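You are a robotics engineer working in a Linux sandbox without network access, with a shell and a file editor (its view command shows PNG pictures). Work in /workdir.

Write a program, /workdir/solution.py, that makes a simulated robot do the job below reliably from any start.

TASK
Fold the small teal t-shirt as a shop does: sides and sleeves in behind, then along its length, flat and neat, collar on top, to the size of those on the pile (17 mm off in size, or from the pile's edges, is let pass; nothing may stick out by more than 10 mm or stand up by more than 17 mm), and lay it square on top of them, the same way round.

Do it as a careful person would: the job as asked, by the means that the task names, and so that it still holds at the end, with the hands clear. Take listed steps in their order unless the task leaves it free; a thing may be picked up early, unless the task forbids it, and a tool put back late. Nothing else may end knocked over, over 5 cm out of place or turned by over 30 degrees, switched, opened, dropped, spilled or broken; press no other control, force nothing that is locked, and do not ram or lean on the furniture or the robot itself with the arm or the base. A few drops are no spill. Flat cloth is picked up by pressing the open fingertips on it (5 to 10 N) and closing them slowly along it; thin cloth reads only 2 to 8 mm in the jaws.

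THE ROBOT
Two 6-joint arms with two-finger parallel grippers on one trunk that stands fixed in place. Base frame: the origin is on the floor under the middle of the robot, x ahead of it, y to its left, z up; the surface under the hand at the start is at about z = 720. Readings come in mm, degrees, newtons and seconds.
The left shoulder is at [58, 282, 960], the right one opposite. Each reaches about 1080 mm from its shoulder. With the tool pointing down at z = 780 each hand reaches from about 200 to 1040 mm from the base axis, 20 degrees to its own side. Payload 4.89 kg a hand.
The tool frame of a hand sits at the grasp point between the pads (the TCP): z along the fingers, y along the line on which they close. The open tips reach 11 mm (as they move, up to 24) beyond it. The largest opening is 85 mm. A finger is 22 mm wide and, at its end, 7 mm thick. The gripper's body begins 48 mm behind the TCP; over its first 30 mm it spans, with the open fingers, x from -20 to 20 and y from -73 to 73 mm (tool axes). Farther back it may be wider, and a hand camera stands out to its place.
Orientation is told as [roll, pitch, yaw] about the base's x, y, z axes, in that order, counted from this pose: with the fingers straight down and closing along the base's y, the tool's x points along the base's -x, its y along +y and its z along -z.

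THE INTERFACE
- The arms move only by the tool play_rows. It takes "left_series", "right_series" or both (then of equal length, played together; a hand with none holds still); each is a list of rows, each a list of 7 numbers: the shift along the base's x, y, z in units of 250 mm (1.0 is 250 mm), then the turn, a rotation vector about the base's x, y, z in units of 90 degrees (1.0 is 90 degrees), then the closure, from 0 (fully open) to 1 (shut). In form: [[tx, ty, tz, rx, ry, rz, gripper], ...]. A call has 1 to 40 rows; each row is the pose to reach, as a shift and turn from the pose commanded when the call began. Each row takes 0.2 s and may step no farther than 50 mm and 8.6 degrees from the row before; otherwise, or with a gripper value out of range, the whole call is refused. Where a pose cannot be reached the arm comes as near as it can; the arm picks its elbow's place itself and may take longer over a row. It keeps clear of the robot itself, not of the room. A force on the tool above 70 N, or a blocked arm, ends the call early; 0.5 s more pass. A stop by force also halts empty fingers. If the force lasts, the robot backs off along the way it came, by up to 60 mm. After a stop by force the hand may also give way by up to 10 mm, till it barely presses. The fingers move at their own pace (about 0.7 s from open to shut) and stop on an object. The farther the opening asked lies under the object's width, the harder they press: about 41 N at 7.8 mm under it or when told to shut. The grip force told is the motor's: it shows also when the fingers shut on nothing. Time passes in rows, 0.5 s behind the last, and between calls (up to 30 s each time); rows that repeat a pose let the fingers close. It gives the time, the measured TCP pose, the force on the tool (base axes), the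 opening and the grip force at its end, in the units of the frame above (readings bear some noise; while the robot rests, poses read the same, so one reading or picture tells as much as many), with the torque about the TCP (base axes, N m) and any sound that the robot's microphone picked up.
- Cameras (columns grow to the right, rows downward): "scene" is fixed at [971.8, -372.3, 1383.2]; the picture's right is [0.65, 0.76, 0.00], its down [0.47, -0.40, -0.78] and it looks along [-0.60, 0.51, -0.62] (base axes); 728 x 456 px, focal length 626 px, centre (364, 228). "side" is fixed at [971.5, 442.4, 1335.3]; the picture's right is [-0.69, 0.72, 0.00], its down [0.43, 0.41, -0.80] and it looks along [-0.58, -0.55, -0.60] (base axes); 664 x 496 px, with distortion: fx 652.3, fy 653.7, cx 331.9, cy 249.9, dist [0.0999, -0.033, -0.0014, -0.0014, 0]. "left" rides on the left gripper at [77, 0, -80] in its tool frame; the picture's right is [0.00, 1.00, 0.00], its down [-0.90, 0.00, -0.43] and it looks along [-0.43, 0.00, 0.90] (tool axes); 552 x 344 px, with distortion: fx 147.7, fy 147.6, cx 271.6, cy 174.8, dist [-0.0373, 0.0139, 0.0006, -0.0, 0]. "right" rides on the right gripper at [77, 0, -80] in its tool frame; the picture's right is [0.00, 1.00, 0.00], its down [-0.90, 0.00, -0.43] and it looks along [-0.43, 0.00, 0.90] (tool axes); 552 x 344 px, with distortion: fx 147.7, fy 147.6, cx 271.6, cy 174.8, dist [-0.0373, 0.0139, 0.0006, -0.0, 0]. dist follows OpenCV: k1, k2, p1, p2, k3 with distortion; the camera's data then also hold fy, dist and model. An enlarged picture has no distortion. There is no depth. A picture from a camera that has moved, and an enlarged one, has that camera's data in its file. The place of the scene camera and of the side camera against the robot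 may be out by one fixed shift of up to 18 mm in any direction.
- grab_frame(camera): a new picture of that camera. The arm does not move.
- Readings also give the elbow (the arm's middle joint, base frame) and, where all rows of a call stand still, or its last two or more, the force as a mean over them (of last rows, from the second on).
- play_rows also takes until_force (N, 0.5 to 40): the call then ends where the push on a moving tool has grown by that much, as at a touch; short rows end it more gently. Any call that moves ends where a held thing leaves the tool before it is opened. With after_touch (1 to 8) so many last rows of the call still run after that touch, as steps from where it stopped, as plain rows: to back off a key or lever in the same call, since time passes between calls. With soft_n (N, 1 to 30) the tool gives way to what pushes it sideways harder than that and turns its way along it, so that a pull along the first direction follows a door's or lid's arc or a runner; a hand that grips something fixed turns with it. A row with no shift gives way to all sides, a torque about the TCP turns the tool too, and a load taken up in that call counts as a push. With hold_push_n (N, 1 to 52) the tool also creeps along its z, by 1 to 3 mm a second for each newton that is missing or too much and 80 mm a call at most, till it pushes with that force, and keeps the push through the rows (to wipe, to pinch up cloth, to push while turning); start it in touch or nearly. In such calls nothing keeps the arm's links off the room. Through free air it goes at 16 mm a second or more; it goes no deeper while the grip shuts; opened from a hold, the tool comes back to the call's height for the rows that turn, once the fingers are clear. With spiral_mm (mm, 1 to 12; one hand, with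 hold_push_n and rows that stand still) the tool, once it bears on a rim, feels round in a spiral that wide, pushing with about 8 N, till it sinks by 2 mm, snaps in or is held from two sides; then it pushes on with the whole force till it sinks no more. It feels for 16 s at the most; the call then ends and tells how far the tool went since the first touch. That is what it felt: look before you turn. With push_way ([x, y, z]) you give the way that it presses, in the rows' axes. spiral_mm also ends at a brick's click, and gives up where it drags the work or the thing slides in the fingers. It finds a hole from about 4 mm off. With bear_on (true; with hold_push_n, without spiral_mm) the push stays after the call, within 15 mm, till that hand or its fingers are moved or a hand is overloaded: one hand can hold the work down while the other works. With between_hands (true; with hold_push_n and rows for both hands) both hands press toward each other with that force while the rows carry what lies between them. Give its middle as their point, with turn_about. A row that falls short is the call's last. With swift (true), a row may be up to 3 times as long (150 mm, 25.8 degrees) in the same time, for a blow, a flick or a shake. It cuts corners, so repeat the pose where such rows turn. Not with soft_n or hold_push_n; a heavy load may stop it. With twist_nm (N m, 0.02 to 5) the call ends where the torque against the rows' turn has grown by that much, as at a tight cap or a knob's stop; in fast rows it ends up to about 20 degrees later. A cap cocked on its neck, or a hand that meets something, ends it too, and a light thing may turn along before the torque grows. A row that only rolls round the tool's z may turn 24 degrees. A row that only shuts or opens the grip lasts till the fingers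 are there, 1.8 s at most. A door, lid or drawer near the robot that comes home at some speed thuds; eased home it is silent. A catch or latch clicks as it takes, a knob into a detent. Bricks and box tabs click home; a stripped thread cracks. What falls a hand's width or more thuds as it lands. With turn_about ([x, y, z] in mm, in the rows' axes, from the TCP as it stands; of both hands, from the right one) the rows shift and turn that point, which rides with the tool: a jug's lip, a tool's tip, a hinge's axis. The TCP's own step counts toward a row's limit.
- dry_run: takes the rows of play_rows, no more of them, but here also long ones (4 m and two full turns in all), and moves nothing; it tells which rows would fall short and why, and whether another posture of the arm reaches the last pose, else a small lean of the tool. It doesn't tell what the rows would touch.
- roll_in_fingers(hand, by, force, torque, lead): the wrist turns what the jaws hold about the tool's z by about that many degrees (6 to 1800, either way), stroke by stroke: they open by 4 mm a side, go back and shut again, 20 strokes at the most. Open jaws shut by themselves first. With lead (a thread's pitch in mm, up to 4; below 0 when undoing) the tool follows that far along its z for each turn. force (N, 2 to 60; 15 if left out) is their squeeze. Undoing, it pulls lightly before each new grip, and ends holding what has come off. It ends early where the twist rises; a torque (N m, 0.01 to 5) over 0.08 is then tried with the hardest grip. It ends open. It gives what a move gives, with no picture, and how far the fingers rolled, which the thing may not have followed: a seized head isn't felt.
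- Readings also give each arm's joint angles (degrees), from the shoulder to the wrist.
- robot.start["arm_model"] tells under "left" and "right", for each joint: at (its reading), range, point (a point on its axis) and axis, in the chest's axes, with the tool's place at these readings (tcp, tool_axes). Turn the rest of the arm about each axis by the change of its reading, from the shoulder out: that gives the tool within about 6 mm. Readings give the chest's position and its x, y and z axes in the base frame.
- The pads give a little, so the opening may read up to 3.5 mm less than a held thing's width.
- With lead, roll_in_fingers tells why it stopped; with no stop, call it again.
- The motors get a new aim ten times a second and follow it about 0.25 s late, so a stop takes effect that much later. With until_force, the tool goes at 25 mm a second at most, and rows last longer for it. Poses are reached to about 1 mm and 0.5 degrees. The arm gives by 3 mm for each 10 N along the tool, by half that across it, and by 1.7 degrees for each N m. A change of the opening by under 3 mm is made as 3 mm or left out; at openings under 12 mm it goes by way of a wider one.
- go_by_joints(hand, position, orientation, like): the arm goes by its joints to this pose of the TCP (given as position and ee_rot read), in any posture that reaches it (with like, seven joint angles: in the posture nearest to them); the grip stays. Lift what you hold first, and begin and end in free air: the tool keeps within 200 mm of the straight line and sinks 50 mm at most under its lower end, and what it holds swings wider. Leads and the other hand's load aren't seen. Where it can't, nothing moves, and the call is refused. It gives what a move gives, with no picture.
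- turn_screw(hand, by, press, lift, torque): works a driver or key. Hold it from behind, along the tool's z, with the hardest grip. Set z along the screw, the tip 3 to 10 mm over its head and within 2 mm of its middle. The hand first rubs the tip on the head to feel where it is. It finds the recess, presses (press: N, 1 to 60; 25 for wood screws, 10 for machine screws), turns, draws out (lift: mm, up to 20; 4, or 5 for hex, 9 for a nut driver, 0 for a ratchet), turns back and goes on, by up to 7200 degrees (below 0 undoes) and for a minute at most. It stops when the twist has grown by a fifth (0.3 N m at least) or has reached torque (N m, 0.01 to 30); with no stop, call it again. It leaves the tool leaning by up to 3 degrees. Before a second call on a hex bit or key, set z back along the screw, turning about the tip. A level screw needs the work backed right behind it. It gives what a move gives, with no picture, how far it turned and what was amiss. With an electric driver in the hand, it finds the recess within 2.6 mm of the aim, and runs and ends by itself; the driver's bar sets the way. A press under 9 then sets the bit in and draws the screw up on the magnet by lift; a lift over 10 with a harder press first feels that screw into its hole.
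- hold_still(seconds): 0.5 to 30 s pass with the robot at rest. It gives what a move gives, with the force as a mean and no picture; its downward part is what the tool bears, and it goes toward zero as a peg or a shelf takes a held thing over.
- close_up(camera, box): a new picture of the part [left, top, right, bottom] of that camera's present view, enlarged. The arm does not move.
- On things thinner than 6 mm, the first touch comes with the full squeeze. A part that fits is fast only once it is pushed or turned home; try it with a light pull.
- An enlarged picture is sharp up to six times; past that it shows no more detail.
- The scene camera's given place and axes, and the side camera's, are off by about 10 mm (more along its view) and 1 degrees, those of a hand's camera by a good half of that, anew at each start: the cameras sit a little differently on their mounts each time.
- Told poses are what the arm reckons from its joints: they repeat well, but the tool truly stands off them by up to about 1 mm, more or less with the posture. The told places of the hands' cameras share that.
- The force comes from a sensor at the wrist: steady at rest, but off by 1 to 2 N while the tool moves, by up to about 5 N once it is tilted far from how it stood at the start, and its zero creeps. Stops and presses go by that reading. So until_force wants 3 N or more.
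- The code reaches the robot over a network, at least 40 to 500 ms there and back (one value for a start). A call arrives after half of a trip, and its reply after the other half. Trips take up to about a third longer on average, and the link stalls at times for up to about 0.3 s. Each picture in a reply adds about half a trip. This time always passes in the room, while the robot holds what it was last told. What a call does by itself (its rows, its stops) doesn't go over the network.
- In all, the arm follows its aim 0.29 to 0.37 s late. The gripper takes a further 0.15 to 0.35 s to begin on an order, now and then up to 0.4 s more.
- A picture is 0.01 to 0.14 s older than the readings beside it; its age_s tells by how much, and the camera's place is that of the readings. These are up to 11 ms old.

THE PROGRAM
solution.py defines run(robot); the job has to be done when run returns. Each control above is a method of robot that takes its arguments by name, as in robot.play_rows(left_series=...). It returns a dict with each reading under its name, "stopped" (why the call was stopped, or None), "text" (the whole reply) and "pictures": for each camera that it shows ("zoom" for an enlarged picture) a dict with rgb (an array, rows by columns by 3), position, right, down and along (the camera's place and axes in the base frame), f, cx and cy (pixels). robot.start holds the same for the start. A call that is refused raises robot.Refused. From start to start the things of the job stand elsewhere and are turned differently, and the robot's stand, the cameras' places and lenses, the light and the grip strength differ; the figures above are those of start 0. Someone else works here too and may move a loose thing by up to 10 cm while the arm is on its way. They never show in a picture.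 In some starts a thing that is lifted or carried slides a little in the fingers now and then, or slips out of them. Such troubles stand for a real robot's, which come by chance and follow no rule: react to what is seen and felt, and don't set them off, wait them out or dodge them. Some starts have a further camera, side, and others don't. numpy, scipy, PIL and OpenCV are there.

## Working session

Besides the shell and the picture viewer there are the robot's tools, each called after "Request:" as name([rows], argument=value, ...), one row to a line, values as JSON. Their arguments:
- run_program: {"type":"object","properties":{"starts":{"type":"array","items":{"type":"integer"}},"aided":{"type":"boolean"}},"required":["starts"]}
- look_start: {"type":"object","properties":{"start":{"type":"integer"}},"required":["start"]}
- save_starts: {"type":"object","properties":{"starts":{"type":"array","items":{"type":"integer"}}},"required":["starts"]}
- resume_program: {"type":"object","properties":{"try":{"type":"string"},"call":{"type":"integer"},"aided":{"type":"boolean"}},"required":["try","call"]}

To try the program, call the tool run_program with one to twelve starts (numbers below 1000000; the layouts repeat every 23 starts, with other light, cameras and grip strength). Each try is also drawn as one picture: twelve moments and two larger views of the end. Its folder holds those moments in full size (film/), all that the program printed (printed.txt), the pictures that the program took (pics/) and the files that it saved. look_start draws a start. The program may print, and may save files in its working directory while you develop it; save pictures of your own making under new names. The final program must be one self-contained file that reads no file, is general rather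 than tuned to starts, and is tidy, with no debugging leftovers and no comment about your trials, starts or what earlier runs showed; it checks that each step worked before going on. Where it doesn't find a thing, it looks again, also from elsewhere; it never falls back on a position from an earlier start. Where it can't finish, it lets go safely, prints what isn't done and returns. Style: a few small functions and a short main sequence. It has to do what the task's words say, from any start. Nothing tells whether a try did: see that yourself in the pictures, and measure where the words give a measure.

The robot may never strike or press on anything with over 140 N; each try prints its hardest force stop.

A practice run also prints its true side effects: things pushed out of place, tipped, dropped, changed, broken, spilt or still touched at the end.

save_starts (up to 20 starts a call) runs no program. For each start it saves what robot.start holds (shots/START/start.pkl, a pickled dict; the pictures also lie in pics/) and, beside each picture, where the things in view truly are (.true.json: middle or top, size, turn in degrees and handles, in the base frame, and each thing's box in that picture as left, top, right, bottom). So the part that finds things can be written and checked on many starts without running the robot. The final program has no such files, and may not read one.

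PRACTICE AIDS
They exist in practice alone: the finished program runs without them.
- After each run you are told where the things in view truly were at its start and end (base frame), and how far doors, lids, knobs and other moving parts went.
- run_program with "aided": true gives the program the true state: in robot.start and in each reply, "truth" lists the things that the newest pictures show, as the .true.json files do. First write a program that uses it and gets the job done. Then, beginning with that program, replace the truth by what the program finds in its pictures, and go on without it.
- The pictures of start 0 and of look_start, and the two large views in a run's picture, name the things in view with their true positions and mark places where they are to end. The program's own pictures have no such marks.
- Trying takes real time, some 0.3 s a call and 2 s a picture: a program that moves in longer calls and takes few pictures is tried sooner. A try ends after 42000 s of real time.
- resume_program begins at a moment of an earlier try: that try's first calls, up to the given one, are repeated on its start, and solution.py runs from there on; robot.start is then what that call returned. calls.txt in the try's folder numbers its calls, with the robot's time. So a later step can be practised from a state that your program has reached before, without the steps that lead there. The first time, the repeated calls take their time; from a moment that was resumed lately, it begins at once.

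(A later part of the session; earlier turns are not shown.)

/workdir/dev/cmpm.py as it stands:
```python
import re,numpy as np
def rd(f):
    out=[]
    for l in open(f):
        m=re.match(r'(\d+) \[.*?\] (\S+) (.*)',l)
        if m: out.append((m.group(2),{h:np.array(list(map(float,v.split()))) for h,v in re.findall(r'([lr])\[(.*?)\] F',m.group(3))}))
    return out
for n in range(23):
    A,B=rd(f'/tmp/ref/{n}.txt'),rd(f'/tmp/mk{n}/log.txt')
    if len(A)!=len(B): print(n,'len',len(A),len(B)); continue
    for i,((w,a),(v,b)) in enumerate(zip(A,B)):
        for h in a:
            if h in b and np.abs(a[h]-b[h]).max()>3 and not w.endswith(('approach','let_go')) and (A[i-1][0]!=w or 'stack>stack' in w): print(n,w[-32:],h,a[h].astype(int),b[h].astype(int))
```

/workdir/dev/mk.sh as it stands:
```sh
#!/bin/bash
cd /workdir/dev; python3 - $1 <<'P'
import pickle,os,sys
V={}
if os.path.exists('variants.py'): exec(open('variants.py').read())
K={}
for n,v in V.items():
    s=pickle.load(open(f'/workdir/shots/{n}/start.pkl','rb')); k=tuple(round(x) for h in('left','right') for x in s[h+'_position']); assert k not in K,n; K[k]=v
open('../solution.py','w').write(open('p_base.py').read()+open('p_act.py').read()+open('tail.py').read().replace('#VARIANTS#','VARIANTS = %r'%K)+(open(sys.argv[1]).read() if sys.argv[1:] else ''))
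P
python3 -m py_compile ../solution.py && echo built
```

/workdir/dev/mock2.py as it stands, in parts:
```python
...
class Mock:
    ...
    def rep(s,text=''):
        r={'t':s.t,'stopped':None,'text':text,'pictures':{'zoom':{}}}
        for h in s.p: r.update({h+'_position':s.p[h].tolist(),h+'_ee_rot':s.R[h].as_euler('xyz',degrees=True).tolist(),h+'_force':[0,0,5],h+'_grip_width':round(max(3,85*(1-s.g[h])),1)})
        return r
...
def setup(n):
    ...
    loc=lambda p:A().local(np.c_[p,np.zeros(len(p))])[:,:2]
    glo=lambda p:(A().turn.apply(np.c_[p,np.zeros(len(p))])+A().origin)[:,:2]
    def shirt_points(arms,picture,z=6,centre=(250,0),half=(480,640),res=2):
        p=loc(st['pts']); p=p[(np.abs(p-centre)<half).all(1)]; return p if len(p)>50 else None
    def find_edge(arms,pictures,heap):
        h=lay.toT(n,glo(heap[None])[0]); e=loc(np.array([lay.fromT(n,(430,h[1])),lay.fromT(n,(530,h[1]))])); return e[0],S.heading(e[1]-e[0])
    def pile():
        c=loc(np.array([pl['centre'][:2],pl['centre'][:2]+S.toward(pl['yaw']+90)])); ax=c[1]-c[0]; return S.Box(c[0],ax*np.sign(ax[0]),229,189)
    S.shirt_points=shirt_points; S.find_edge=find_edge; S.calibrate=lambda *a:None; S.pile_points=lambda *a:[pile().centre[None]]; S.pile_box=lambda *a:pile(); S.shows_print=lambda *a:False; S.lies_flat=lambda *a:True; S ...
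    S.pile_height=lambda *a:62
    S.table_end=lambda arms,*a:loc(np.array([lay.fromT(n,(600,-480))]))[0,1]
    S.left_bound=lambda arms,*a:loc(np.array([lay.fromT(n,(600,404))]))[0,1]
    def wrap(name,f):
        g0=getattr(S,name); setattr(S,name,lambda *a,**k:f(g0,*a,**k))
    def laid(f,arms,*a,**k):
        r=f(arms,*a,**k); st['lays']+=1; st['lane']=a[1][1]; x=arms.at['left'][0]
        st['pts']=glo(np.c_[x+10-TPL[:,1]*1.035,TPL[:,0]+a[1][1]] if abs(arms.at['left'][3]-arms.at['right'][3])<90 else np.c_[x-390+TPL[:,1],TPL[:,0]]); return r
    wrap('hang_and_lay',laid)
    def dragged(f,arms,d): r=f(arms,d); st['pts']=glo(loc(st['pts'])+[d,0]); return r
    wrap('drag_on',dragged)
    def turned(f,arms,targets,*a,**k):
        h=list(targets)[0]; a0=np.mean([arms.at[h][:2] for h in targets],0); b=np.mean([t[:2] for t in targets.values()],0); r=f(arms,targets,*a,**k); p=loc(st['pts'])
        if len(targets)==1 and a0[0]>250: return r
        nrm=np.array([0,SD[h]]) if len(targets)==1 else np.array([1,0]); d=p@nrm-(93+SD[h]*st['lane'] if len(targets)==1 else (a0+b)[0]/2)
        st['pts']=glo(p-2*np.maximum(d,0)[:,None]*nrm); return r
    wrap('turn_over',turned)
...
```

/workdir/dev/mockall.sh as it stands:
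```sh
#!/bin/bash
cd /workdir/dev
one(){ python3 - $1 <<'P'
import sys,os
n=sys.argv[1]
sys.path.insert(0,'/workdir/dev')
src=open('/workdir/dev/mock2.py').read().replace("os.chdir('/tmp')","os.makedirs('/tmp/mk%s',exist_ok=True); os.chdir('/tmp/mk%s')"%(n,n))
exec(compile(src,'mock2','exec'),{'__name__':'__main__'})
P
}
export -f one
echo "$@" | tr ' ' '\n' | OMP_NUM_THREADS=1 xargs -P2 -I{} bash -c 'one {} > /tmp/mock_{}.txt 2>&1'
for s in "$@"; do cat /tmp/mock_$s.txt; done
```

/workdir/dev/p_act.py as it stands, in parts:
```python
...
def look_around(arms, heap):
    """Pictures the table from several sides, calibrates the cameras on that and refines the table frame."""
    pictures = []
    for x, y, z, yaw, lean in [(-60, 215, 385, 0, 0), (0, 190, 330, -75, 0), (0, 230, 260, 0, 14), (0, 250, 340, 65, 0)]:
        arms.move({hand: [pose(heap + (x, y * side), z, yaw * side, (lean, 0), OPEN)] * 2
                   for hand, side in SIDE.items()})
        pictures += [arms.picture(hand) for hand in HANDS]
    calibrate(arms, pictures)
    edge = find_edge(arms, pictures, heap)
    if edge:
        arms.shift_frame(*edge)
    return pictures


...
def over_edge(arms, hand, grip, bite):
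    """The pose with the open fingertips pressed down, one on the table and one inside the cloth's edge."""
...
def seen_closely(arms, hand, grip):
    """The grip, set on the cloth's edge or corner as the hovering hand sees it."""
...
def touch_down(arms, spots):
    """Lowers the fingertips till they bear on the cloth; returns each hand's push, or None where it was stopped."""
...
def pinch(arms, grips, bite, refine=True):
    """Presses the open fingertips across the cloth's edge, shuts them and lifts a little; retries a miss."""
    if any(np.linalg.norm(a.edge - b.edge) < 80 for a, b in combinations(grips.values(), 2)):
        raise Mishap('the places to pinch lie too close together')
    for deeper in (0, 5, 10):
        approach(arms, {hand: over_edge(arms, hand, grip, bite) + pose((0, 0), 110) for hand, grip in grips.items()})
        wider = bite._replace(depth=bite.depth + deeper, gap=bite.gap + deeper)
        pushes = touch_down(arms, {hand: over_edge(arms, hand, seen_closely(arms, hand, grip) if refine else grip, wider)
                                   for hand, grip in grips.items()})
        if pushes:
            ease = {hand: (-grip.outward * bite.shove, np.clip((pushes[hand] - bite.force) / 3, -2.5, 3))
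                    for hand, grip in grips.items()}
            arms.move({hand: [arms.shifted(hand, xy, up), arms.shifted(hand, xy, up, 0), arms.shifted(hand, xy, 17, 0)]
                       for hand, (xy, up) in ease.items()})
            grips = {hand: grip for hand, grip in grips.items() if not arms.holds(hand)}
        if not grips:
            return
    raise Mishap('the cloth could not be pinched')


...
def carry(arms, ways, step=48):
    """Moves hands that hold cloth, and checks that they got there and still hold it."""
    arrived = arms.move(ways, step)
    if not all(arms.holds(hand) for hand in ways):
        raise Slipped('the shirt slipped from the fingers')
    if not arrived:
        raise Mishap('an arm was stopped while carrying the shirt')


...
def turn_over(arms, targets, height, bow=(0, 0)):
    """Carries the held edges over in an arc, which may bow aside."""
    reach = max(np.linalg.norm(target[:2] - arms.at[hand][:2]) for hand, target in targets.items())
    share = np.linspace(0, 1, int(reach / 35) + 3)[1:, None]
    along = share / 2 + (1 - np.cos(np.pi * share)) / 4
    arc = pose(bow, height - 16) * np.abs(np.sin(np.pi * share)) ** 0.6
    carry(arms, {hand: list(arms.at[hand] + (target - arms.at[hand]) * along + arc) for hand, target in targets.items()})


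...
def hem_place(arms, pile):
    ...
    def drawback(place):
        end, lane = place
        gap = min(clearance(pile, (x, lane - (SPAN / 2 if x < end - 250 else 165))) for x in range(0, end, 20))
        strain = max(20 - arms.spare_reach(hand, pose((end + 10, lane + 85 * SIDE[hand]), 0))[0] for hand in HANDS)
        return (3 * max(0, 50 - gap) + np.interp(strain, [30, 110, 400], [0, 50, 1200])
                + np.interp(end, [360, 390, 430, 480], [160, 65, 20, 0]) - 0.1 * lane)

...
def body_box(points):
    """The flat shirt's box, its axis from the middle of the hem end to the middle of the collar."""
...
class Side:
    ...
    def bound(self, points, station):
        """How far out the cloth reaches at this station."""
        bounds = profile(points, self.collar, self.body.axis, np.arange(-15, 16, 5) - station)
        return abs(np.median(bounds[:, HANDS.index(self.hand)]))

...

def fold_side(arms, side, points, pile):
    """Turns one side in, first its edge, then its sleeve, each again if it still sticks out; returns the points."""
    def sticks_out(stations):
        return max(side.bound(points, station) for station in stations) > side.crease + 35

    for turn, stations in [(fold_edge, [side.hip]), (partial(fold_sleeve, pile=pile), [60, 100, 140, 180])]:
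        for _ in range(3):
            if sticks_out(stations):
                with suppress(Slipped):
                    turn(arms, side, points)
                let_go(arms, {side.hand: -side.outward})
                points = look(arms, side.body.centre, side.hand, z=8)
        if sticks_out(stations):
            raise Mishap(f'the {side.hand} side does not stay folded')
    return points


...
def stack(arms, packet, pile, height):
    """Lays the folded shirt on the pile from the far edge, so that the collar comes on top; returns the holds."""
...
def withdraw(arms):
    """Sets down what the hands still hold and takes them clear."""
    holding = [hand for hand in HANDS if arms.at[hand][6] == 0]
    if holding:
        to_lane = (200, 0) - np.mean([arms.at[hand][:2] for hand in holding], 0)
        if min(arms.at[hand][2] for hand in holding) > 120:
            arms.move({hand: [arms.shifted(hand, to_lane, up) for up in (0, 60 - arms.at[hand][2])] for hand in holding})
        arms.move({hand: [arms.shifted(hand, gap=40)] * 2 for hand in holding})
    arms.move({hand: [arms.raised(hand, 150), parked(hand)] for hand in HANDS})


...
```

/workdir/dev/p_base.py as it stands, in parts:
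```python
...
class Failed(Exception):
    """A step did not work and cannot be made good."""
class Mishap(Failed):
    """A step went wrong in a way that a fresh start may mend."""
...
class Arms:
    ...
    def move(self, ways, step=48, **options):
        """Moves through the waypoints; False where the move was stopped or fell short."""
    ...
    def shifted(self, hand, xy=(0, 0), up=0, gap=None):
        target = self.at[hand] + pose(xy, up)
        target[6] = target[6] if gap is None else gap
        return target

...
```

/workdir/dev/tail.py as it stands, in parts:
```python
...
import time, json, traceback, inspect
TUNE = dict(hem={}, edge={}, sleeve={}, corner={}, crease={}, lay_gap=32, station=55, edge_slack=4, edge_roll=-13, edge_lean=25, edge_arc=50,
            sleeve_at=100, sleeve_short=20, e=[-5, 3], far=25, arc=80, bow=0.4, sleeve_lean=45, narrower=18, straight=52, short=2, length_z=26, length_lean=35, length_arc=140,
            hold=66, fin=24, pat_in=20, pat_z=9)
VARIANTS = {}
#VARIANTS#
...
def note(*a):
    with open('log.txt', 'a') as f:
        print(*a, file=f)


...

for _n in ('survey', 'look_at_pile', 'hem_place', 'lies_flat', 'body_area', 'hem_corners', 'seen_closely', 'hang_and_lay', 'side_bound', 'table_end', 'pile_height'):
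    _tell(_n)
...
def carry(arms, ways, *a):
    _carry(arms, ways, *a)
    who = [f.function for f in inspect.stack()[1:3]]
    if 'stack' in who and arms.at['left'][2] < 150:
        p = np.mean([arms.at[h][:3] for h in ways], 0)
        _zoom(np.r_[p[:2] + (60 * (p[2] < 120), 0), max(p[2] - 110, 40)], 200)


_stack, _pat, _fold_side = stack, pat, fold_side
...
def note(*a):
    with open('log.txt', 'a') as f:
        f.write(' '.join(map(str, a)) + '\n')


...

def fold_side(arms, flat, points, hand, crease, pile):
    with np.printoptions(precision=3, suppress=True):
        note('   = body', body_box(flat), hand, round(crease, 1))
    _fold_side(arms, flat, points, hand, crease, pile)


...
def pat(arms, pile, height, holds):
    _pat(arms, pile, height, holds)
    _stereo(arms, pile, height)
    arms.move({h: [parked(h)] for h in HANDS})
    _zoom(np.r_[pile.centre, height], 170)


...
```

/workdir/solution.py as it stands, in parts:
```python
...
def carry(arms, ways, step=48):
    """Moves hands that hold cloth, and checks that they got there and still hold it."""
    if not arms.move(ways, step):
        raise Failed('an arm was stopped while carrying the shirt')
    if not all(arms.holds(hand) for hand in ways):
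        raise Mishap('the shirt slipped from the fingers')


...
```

```bash
cd /workdir/dev; python3 - <<'E'
s=open('p_act.py').read()
def rep(a,b):
    global s
    assert s.count(a)==1,(s.count(a),a)
    s=s.replace(a,b)
rep("raise Mishap('an arm was stopped while","raise Failed('an arm was stopped while")
rep('''    pictures = []
    for x, y, z, yaw, lean in [(-60, 215, 385, 0, 0), (0, 190, 330, -75, 0), (0, 230, 260, 0, 14), (0, 250, 340, 65, 0)]:
''','''    pictures = []
    views = [(-60, 215, 385, 0, 0), (0, 190, 330, -75, 0), (0, 230, 260, 0, 14), (0, 250, 340, 65, 0)]
    for x, y, z, yaw, lean in views:
''')
rep('''        wider = bite._replace(depth=bite.depth + deeper, gap=bite.gap + deeper)
        pushes = touch_down(arms, {hand: over_edge(arms, hand, seen_closely(arms, hand, grip) if refine else grip, wider)
                                   for hand, grip in grips.items()})
''','''        aims = {hand: seen_closely(arms, hand, grip) if refine else grip for hand, grip in grips.items()}
        wider = bite._replace(depth=bite.depth + deeper, gap=bite.gap + deeper)
        pushes = touch_down(arms, {hand: over_edge(arms, hand, grip, wider) for hand, grip in aims.items()})
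''')
rep('''    carry(arms, {hand: list(arms.at[hand] + (target - arms.at[hand]) * along + arc) for hand, target in targets.items()})
''','''    carry(arms, {hand: list(arms.at[hand] * (1 - along) + target * along + arc) for hand, target in targets.items()})
''')
rep('''            arms.move({hand: [arms.shifted(hand, to_lane, up) for up in (0, 60 - arms.at[hand][2])] for hand in holding})
''','''            arms.move({hand: [arms.shifted(hand, to_lane), arms.shifted(hand, to_lane, 60 - arms.at[hand][2])]
                       for hand in holding})
''')
open('p_act.py','w').write(s)

s=open('tail.py').read()
a=s.index('TUNE = dict'); b=s.index('VARIANTS = {}')
s=s[:a]+'TUNE = {}\n'+s[b:]
rep("'lies_flat', 'body_area', 'hem_corners', 'seen_closely', 'hang_and_lay', 'side_bound', 'table_end', 'pile_height'","'lies_flat', 'lies_smooth', 'hem_corners', 'seen_closely', 'table_end', 'pile_height', 'touch_down'")
rep('''def fold_side(arms, flat, points, hand, crease, pile):
    with np.printoptions(precision=3, suppress=True):
        note('   = body', body_box(flat), hand, round(crease, 1))
    _fold_side(arms, flat, points, hand, crease, pile)
''','''def fold_side(arms, side, points, pile):
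    with np.printoptions(precision=3, suppress=True):
        note('   = body', side.body, side.hand, round(side.crease, 1))
    points = _fold_side(arms, side, points, pile)
    note('   = bounds', [round(side.bound(points, x)) for x in (60, 100, 140, 180, 260, side.hip)])
    return points


_choose = choose_holds


def choose_holds(*a):
    holds, lack = _choose(*a)
    note('   = hold', round(holds['right'].slant), holds['right'].pitch, round(lack['right']), round(holds['left'].slant), holds['left'].across, round(lack['left']))
    return holds, lack
''')
rep("who = [f.function for f in inspect.stack()[1:3]]\n    if 'stack' in who and arms.at['left'][2] < 150:","who = [f.function for f in inspect.stack()[1:2]]\n    if 'stack' in who and arms.at['left'][2] < 150:")
rep("    _pat(arms, pile, height, holds)\n    _stereo","    _pat(arms, pile, height, holds)\n    _stereo")
open('tail.py','w').write(s)

s=open('mock2.py').read()
rep("S.AREA=0;","S.lies_smooth=lambda *a:True;")
rep('''    def dragged(f,arms,d): r=f(arms,d); st['pts']=glo(loc(st['pts'])+[d,0]); return r
    wrap('drag_on',dragged)
''','')
rep("        if len(targets)==1 and a0[0]>250: return r\n","")
rep("        st['pts']=glo(p-2*np.maximum(d,0)[:,None]*nrm); return r","        if len(targets)==1 and a0[0]>250: d=d*(p[:,0]>a0[0]-60)\n        st['pts']=glo(p-2*np.maximum(d,0)[:,None]*nrm); return r")
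rep("h+'_force':[0,0,5]","h+'_force':[0,0,5*(s.p[h][2]<760)]")
open('mock2.py','w').write(s)
E
awk 'length>120 {print FILENAME": "FNR": "length}' p_base.py p_act.py; ./mk.sh;  time ./mockall.sh $(seq 0 22) > /tmp/mock_new.txt 2>&1; cut -c1-220 /tmp/mock_new.txt; python3 cmpm.py | head -50
```

```text
built
== 0 t 227 calls 132 origin [430. 108.] packet [229. 186.] ['hem_place (450, -10)', 'hold -1 45 0 -14 66 0', 'hold -1 45 0 -14 66 0'] 
== 1 t 224 calls 140 origin [430. 134.] packet [229. 186.] ['hem_place (480, 0)', 'hold -10 45 0 -20 66 0', 'hold -10 45 0 -20 66 0'] 
   113 fold>fold_length>let_go {'chest left': (18, 3)}
   114 fold_length>look>view_from>approach {'chest left': (18, 0)}
== 2 t 225 calls 138 origin [430.  95.] packet [229. 186.] ['hem_place (470, 0)', 'hold -4 45 0 -14 66 0', 'hold -4 45 0 -14 66 0'] 
   111 fold>fold_length>let_go {'chest left': (18, 1)}
   112 fold_length>look>view_from>approach {'chest left': (18, 0)}
== 3 t 226 calls 134 origin [430.  94.] packet [229. 186.] ['hem_place (450, 0)', 'hold -4 45 0 -14 66 0', 'hold -4 45 0 -14 66 0'] 
== 4 t 228 calls 133 origin [430. 134.] packet [229. 186.] ['hem_place (430, 0)', 'hold 5 45 0 -29 78 0', 'hold 5 45 0 -29 78 0'] 
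   47 spread>turn_by_hem>view_from>approach {'arms54': (14, 13)}
== 5 t 227 calls 133 origin [430. 134.] packet [229. 186.] ['hem_place (430, -30)', 'hold 5 45 0 -8 66 0', 'hold 5 45 0 -8 66 0'] 
   107 fold>fold_length>let_go {'chest left': (19, 1)}
   108 fold_length>look>view_from>approach {'chest left': (19, 0)}
== 6 t 230 calls 134 origin [430. 134.] packet [229. 186.] ['hem_place (430, -20)', 'hold -1 45 0 -11 66 0', 'hold -1 45 0 -11 66 0'] 
   116 stack>stack {'wall right 1': (18, 13)}
   123 pat>pat {'wall right 1': (18, 0)}
== 7 t 231 calls 133 origin [430. 134.] packet [229. 186.] ['hem_place (410, -10)', 'hold 5 45 0 -14 66 0', 'hold 5 45 0 -14 66 0'] 
== 8 t 229 calls 134 origin [430. 123.] packet [229. 186.] ['hem_place (430, -10)', 'hold -16 45 0 -26 66 0', 'hold -16 45 0 -26 66 0'] 
   106 turn_over {'chest left': (18, 16)}
   107 fold>fold_length>let_go {'chest left': (13, 3)}
   108 fold_length>look>view_from>approach {'chest left': (16, 0)}
   116 stack>stack {'wall right 1': (15, 15)}
   121 pat>pat {'wall right 1': (13, 5)}
   122 pat>pat {'wall right 1': (14, 2)}
   123 pat>pat {'wall right 1': (16, 0)}
   127 pat>_stereo>view_from>approach {'wall right 1': (13, 3)}
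   129 pat>_stereo>view_from>approach {'wall right 1': (13, 0)}
== 9 t 255 calls 141 origin [430. 125.] packet [229. 186.] ['hem_place (390, -80)', 'hold -8 45 29 -18 66 0', 'hold -8 45 8 -18 66 0'] 
   134 pat>_stereo>view_from>approach {'wall right 1': (5, 5)}
   136 pat>_stereo>view_from>approach {'wall right 1': (9, 0)}
== 10 t 32 calls 19 origin [430. 116.] packet [228. 199.] [' Not done: the arms do not both reach far enough over the table to fold the shirt'] 
== 11 t 235 calls 151 origin [430. 134.] packet [229. 186.] ['hem_place (480, 0)', 'hold 5 45 0 -29 78 49', 'hold 5 45 0 -29 78 7'] 
   118 fold>fold_length>let_go {'chest right': (15, 2)}
   119 fold_length>look>view_from>approach {'chest right': (18, 0)}
== 12 t 229 calls 134 origin [430. 122.] packet [229. 186.] ['hem_place (430, -40)', 'hold -7 45 0 -17 66 0', 'hold -7 45 0 -17 66 0'] 
== 13 t 244 calls 141 origin [430. 134.] packet [229. 186.] ['hem_place (380, -60)', 'hold -13 45 30 -23 66 0', 'hold -13 45 10 -23 66 0'] 
   123 stack>stack {'arms53': (15, 29)}
   126 stack>stack>let_go {'arms53': (11, 3)}
== 14 t 227 calls 138 origin [430. 113.] packet [229. 186.] ['hem_place (470, -10)', 'hold -10 45 0 -20 66 0', 'hold -10 45 0 -20 66 0'] 
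   111 fold>fold_length>let_go {'chest left': (17, 1)}
   112 fold_length>look>view_from>approach {'chest left': (18, 0)}
== 15 t 254 calls 141 origin [430. 134.] packet [229. 186.] ['hem_place (420, 0)', 'hold -6 45 58 -16 66 0', 'hold -6 45 35 -16 66 0'] 
   21 open_up>take_heap>pinch>approach {'arms43': (13, 20)}
   24 hang_and_lay {'arms43': (16, 4)}
   40 spread>look>view_from>approach {'wall right 1': (16, 8)}
   113 bring_in_reach>slid>slide_pile {'wall right 1': (17, 2)}
   114 bring_in_reach>slid>slide_pile {'wall right 1': (14, 3)}
   115 bring_in_reach>slid>slide_pile {'wall right 1': (15, 0)}
   123 stack>stack {'wall right 1': (15, 19)}
   128 pat>pat {'wall right 1': (15, 6)}
   129 pat>pat {'wall right 1': (15, 5)}
   130 pat>pat {'wall right 1': (13, 0)}
   134 pat>_stereo>view_from>approach {'wall right 1': (17, 3)}
   136 pat>_stereo>view_from>approach {'wall right 1': (17, 0)}
== 16 t 228 calls 134 origin [430. 134.] packet [229. 186.] ['hem_place (430, -20)', 'hold -16 45 0 -26 66 0', 'hold -16 45 0 -26 66 0'] 
   107 fold>fold_length>let_go {'chest left': (18, 1)}
   108 fold_length>look>view_from>approach {'chest left': (18, 0)}
== 17 t 223 calls 140 origin [430. 134.] packet [229. 186.] ['hem_place (410, 0)', 'hold 5 45 0 -11 66 0', 'hold 5 45 0 -11 66 0'] 
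   51 spread>turn_by_hem>view_from>approach {'arms45': (17, 13)}
   112 turn_over {'chest right': (18, 14)}
   113 fold>fold_length>let_go {'chest right': (17, 5)}
   114 fold_length>look>view_from>approach {'chest right': (17, 0)}
== 18 t 262 calls 154 origin [430. 134.] packet [229. 186.] ['hem_place (370, 0)', 'hold 5 3 0 -26 78 65', 'hold 5 3 0 -26 78 23'] 
   24 hang_and_lay {'chest right': (16, 10)}
   25 open_up>hang_and_lay {'chest right': (15, 2)}
   31 hang_and_lay {'chest right': (18, 0)}
   39 hang_and_lay {'chest right': (18, 16)}
   40 lay_out>hang_and_lay {'chest right': (14, 1)}
   62 hang_and_lay {'chest right': (14, 4)}
   63 lay_out>hang_and_lay {'chest right': (14, 4)}
   69 hang_and_lay {'chest right': (14, 0)}
   90 fold_sides>fold_side>fold_side>let_go {'arms30': (16, 6)}
   91 fold_side>look>view_from>approach {'arms30': (16, 0)}
   118 turn_over {'chest right': (13, 15)}
   119 fold>fold_length>let_go {'chest right': (16, 0)}
   120 fold_length>look>view_from>approach {'chest right': (17, 0)}
   139 stack>stack>let_go {'arms60': (16, 5)}
== 19 t 237 calls 141 origin [430. 100.] packet [229. 186.] ['hem_place (480, 0)', 'hold -4 45 0 -29 78 42', 'hold 5 45 0 -29 78 0'] 
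   47 spread>turn_by_hem>view_from>approach {'arms35': (17, 12), 'arms45': (13, 13)}
== 20 t 231 calls 134 origin [430. 134.] packet [229. 186.] ['hem_place (370, 0)', 'hold 5 45 0 -5 66 0', 'hold 5 45 0 -5 66 0'] 
== 21 t 222 calls 139 origin [430. 134.] packet [229. 186.] ['hem_place (480, 0)', 'hold 5 45 0 -8 66 0', 'hold 5 45 0 -8 66 0'] 
   112 fold>fold_length>let_go {'chest left': (18, 3)}
   113 fold_length>look>view_from>approach {'chest left': (18, 0)}
== 22 t 226 calls 134 origin [430.  98.] packet [229. 186.] ['hem_place (430, -10)', 'hold -7 45 0 -17 66 0', 'hold -7 45 0 -17 66 0'] 
   47 spread>turn_by_hem>view_from>approach {'arms54': (17, 13)}
0 len 86 89
1 len 86 89
2 len 86 89
3 len 86 89
4 len 86 89
5 len 86 89
6 len 86 89
7 len 86 89
8 len 86 89
9 len 92 95
10 len 53 8
11 len 92 95
12 len 86 89
13 len 92 95
14 len 86 89
15 len 92 95
16 len 86 89
17 len 86 89
18 len 93 96
19 len 92 95
20 len 86 89
21 len 86 89
22 len 86 89
real	1m49.813s
user	3m6.629s
sys	0m3.276s
```

```bash
cd /workdir/dev; sed -i 's/np.interp(strain, \[30, 110, 400\], \[0, 50, 1200\])/np.interp(strain, [30, 110, 400], [0, 50, 3000])/; s/\[360, 390, 430, 480\], \[160, 65, 20, 0\]/[360, 390, 430, 480], [215, 65, 20, 0]/' p_act.py; ./mk.sh; ./mockall.sh 13 20 18 9 | grep == | cut -c1-200; grep -v -e close_up -e 'view_from' -e '   = ' -e dry /tmp/mk18/log.txt | tail -42 | sed 's/F\[[^]]*\]//g' | cut -c1-170
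```

```text
built
== 13 t 243 calls 141 origin [430. 134.] packet [229. 186.] ['hem_place (380, -70)', 'hold -15 45 23 -25 66 0', 'hold -15 45 9 -25 66 0'] 
== 20 t 232 calls 134 origin [430. 134.] packet [229. 186.] ['hem_place (390, 0)', 'hold 5 45 0 -5 66 0', 'hold 5 45 0 -5 66 0'] 
== 18 t 262 calls 154 origin [430. 134.] packet [229. 186.] ['hem_place (360, 0)', 'hold 5 3 0 -26 78 65', 'hold 5 3 0 -26 78 23'] 
== 9 t 253 calls 141 origin [430. 125.] packet [229. 186.] ['hem_place (390, -90)', 'hold -10 45 23 -24 66 0', 'hold -10 45 6 -20 66 0'] 
87 [7s t=144.9] fold_side>fold_side>fold_sleeve l[31 -49 24 0 0 0]  w3  
88 grab_frame left fold>fold_sides>fold_side>fold_side>fold_sleeve>wide_picture
89 [7s t=146.0] fold_side>fold_side>fold_sleeve l[31 -68 24 0 -9 9]  w3  
90 [8s t=147.9] fold>fold_sides>fold_side>fold_side>let_go l[31 -102 94 0 -9 0]  w28.0  
93 [8s t=154.9] fold_side>fold_side>fold_edge>pinch>approach l[250 385 300 0 10 2]  w85.0 r[316 -157 109 0 0 2]  w32.0  
95 [8s t=156.4] fold_side>fold_edge>pinch>touch_down r[316 -156 -1 0 0 2]  w32.0  
96 [8s t=157.5] fold_sides>fold_side>fold_side>fold_edge>pinch r[316 -142 16 0 0 2]  w3  
97 [8s t=159.0] turn_over r[312 -10 16 0 0 -25]  w3  
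98 [8s t=160.3] fold>fold_sides>fold_side>fold_side>let_go r[312 24 86 0 0 -25]  w28.0  
101 [8s t=167.5] fold_side>fold_side>fold_sleeve>pinch>approach l[250 385 300 0 10 2]  w85.0 r[39 -232 109 0 -36 3]  w32.0  
103 [8s t=169.0] fold_side>fold_sleeve>pinch>touch_down r[37 -234 -1 0 -40 3]  w32.0  
104 [8s t=170.1] fold_sides>fold_side>fold_side>fold_sleeve>pinch r[37 -224 16 0 -40 3]  w3  
105 [8s t=172.4] turn_over r[25 40 24 0 0 0]  w3  
106 grab_frame right fold>fold_sides>fold_side>fold_side>fold_sleeve>wide_picture
107 [8s t=173.1] fold_side>fold_side>fold_sleeve r[25 59 24 0 0 0]  w3  
108 grab_frame right fold>fold_sides>fold_side>fold_side>fold_sleeve>wide_picture
109 [8s t=174.8] fold_side>fold_side>fold_sleeve r[25 83 24 0 0 -45]  w3  
110 [8s t=176.1] fold>fold_sides>fold_side>fold_side>let_go r[25 117 94 0 0 -45]  w28.0  
113 [9s t=183.1] fold>fold_length>pinch>approach l[370 46 109 -30 23 -30]  w35.0 r[364 -48 109 90 -7 9]  w35.0  
116 [9s t=184.6] fold>fold_length>pinch>touch_down l[370 46 -1 -30 23 -30]  w35.0 r[364 -48 -1 90 -7 9]  w35.0  
117 [9s t=185.7] fold>fold_length>pinch l[357 46 16 -30 23 -30]  w3 r[351 -48 16 90 -7 9]  w3  
118 [9s t=191.4] turn_over l[-35 47 26 -30 17 -30]  w3 r[-30 -47 26 90 17 -12]  w3  
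119 [9s t=193.1] fold>fold_length>let_go l[-69 47 96 -30 14 -33]  w28.0 r[-64 -47 96 90 14 -15]  w28.0  
124 [11s t=206.2] bring_in_reach>slid>slide_pile>approach l[250 385 300 0 10 2]  w85.0 r[304 -365 122 1 0 0]  w85.0  
125 [11s t=206.9] bring_in_reach>slid>slide_pile r[304 -365 87 1 0 0]  w85.0  
126 [11s t=210.8] bring_in_reach>slid>slide_pile r[304 -365 55 1 0 0]  w85.0 force 
127 [11s t=213.3] bring_in_reach>slid>slide_pile r[268 -343 55 1 0 0]  w85.0  
128 [11s t=214.2] bring_in_reach>slid>slide_pile r[268 -343 115 1 0 0]  w85.0  
131 [13s t=221.2] stack>stack>lift_packet>pinch>approach l[149 72 109 -90 -9 -26]  w41.0 r[149 -64 109 90 -9 5]  w41.0  
132 [13s t=222.7] stack>lift_packet>pinch>touch_down l[149 72 -1 -90 -9 -26]  w41.0 r[149 -64 -1 90 -9 5]  w41.0  
133 [13s t=223.8] stack>stack>lift_packet>pinch l[149 72 16 -90 -9 -26]  w3 r[149 -64 16 90 -9 5]  w3  
134 [13s t=226.5] stack>stack>lift_packet l[77 72 322 -90 0 -26]  w3 r[77 -64 322 90 0 5]  w3  
135 [13s t=235.0] stack>stack l[234 -262 152 -91 9 -26]  w3 r[237 -397 152 91 3 5]  w3  
136 [13s t=236.7] stack>stack l[159 -263 82 -87 -8 -26]  w3 r[162 -399 82 90 -12 5]  w3  
139 [13s t=238.4] stack>stack>let_go l[125 -264 152 -87 -11 -29]  w26.0 r[128 -399 152 90 -15 2]  w26.0  
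140 [14s t=240.5] pat>pat l[155 -259 127 -87 -8 -26]  w12.0 r[157 -408 127 90 -12 5]  w12.0  
141 [14s t=242.6] pat>pat l[204 -258 127 -90 3 -26]  w12.0 r[207 -407 127 91 -6 5]  w12.0  
142 [14s t=244.7] pat>pat l[254 -258 127 -92 12 -26]  w12.0 r[257 -407 127 91 3 5]  w12.0  
143 [14s t=246.8] pat>pat l[304 -257 127 -95 26 -26]  w12.0 r[307 -406 127 91 3 5]  w12.0  
144 [14s t=247.9] pat>pat l[304 -197 212 -95 26 -26]  w12.0 r[307 -346 212 91 3 5]  w12.0  
151 [14s t=260.9] pat l[250 385 300 0 10 2]  w85.0 r[250 -385 300 0 0 0]  w85.0  
154 [14s t=262.2] withdraw l[250 385 300 0 10 2]  w85.0 r[250 -385 300 0 0 0]  w85.0  
```

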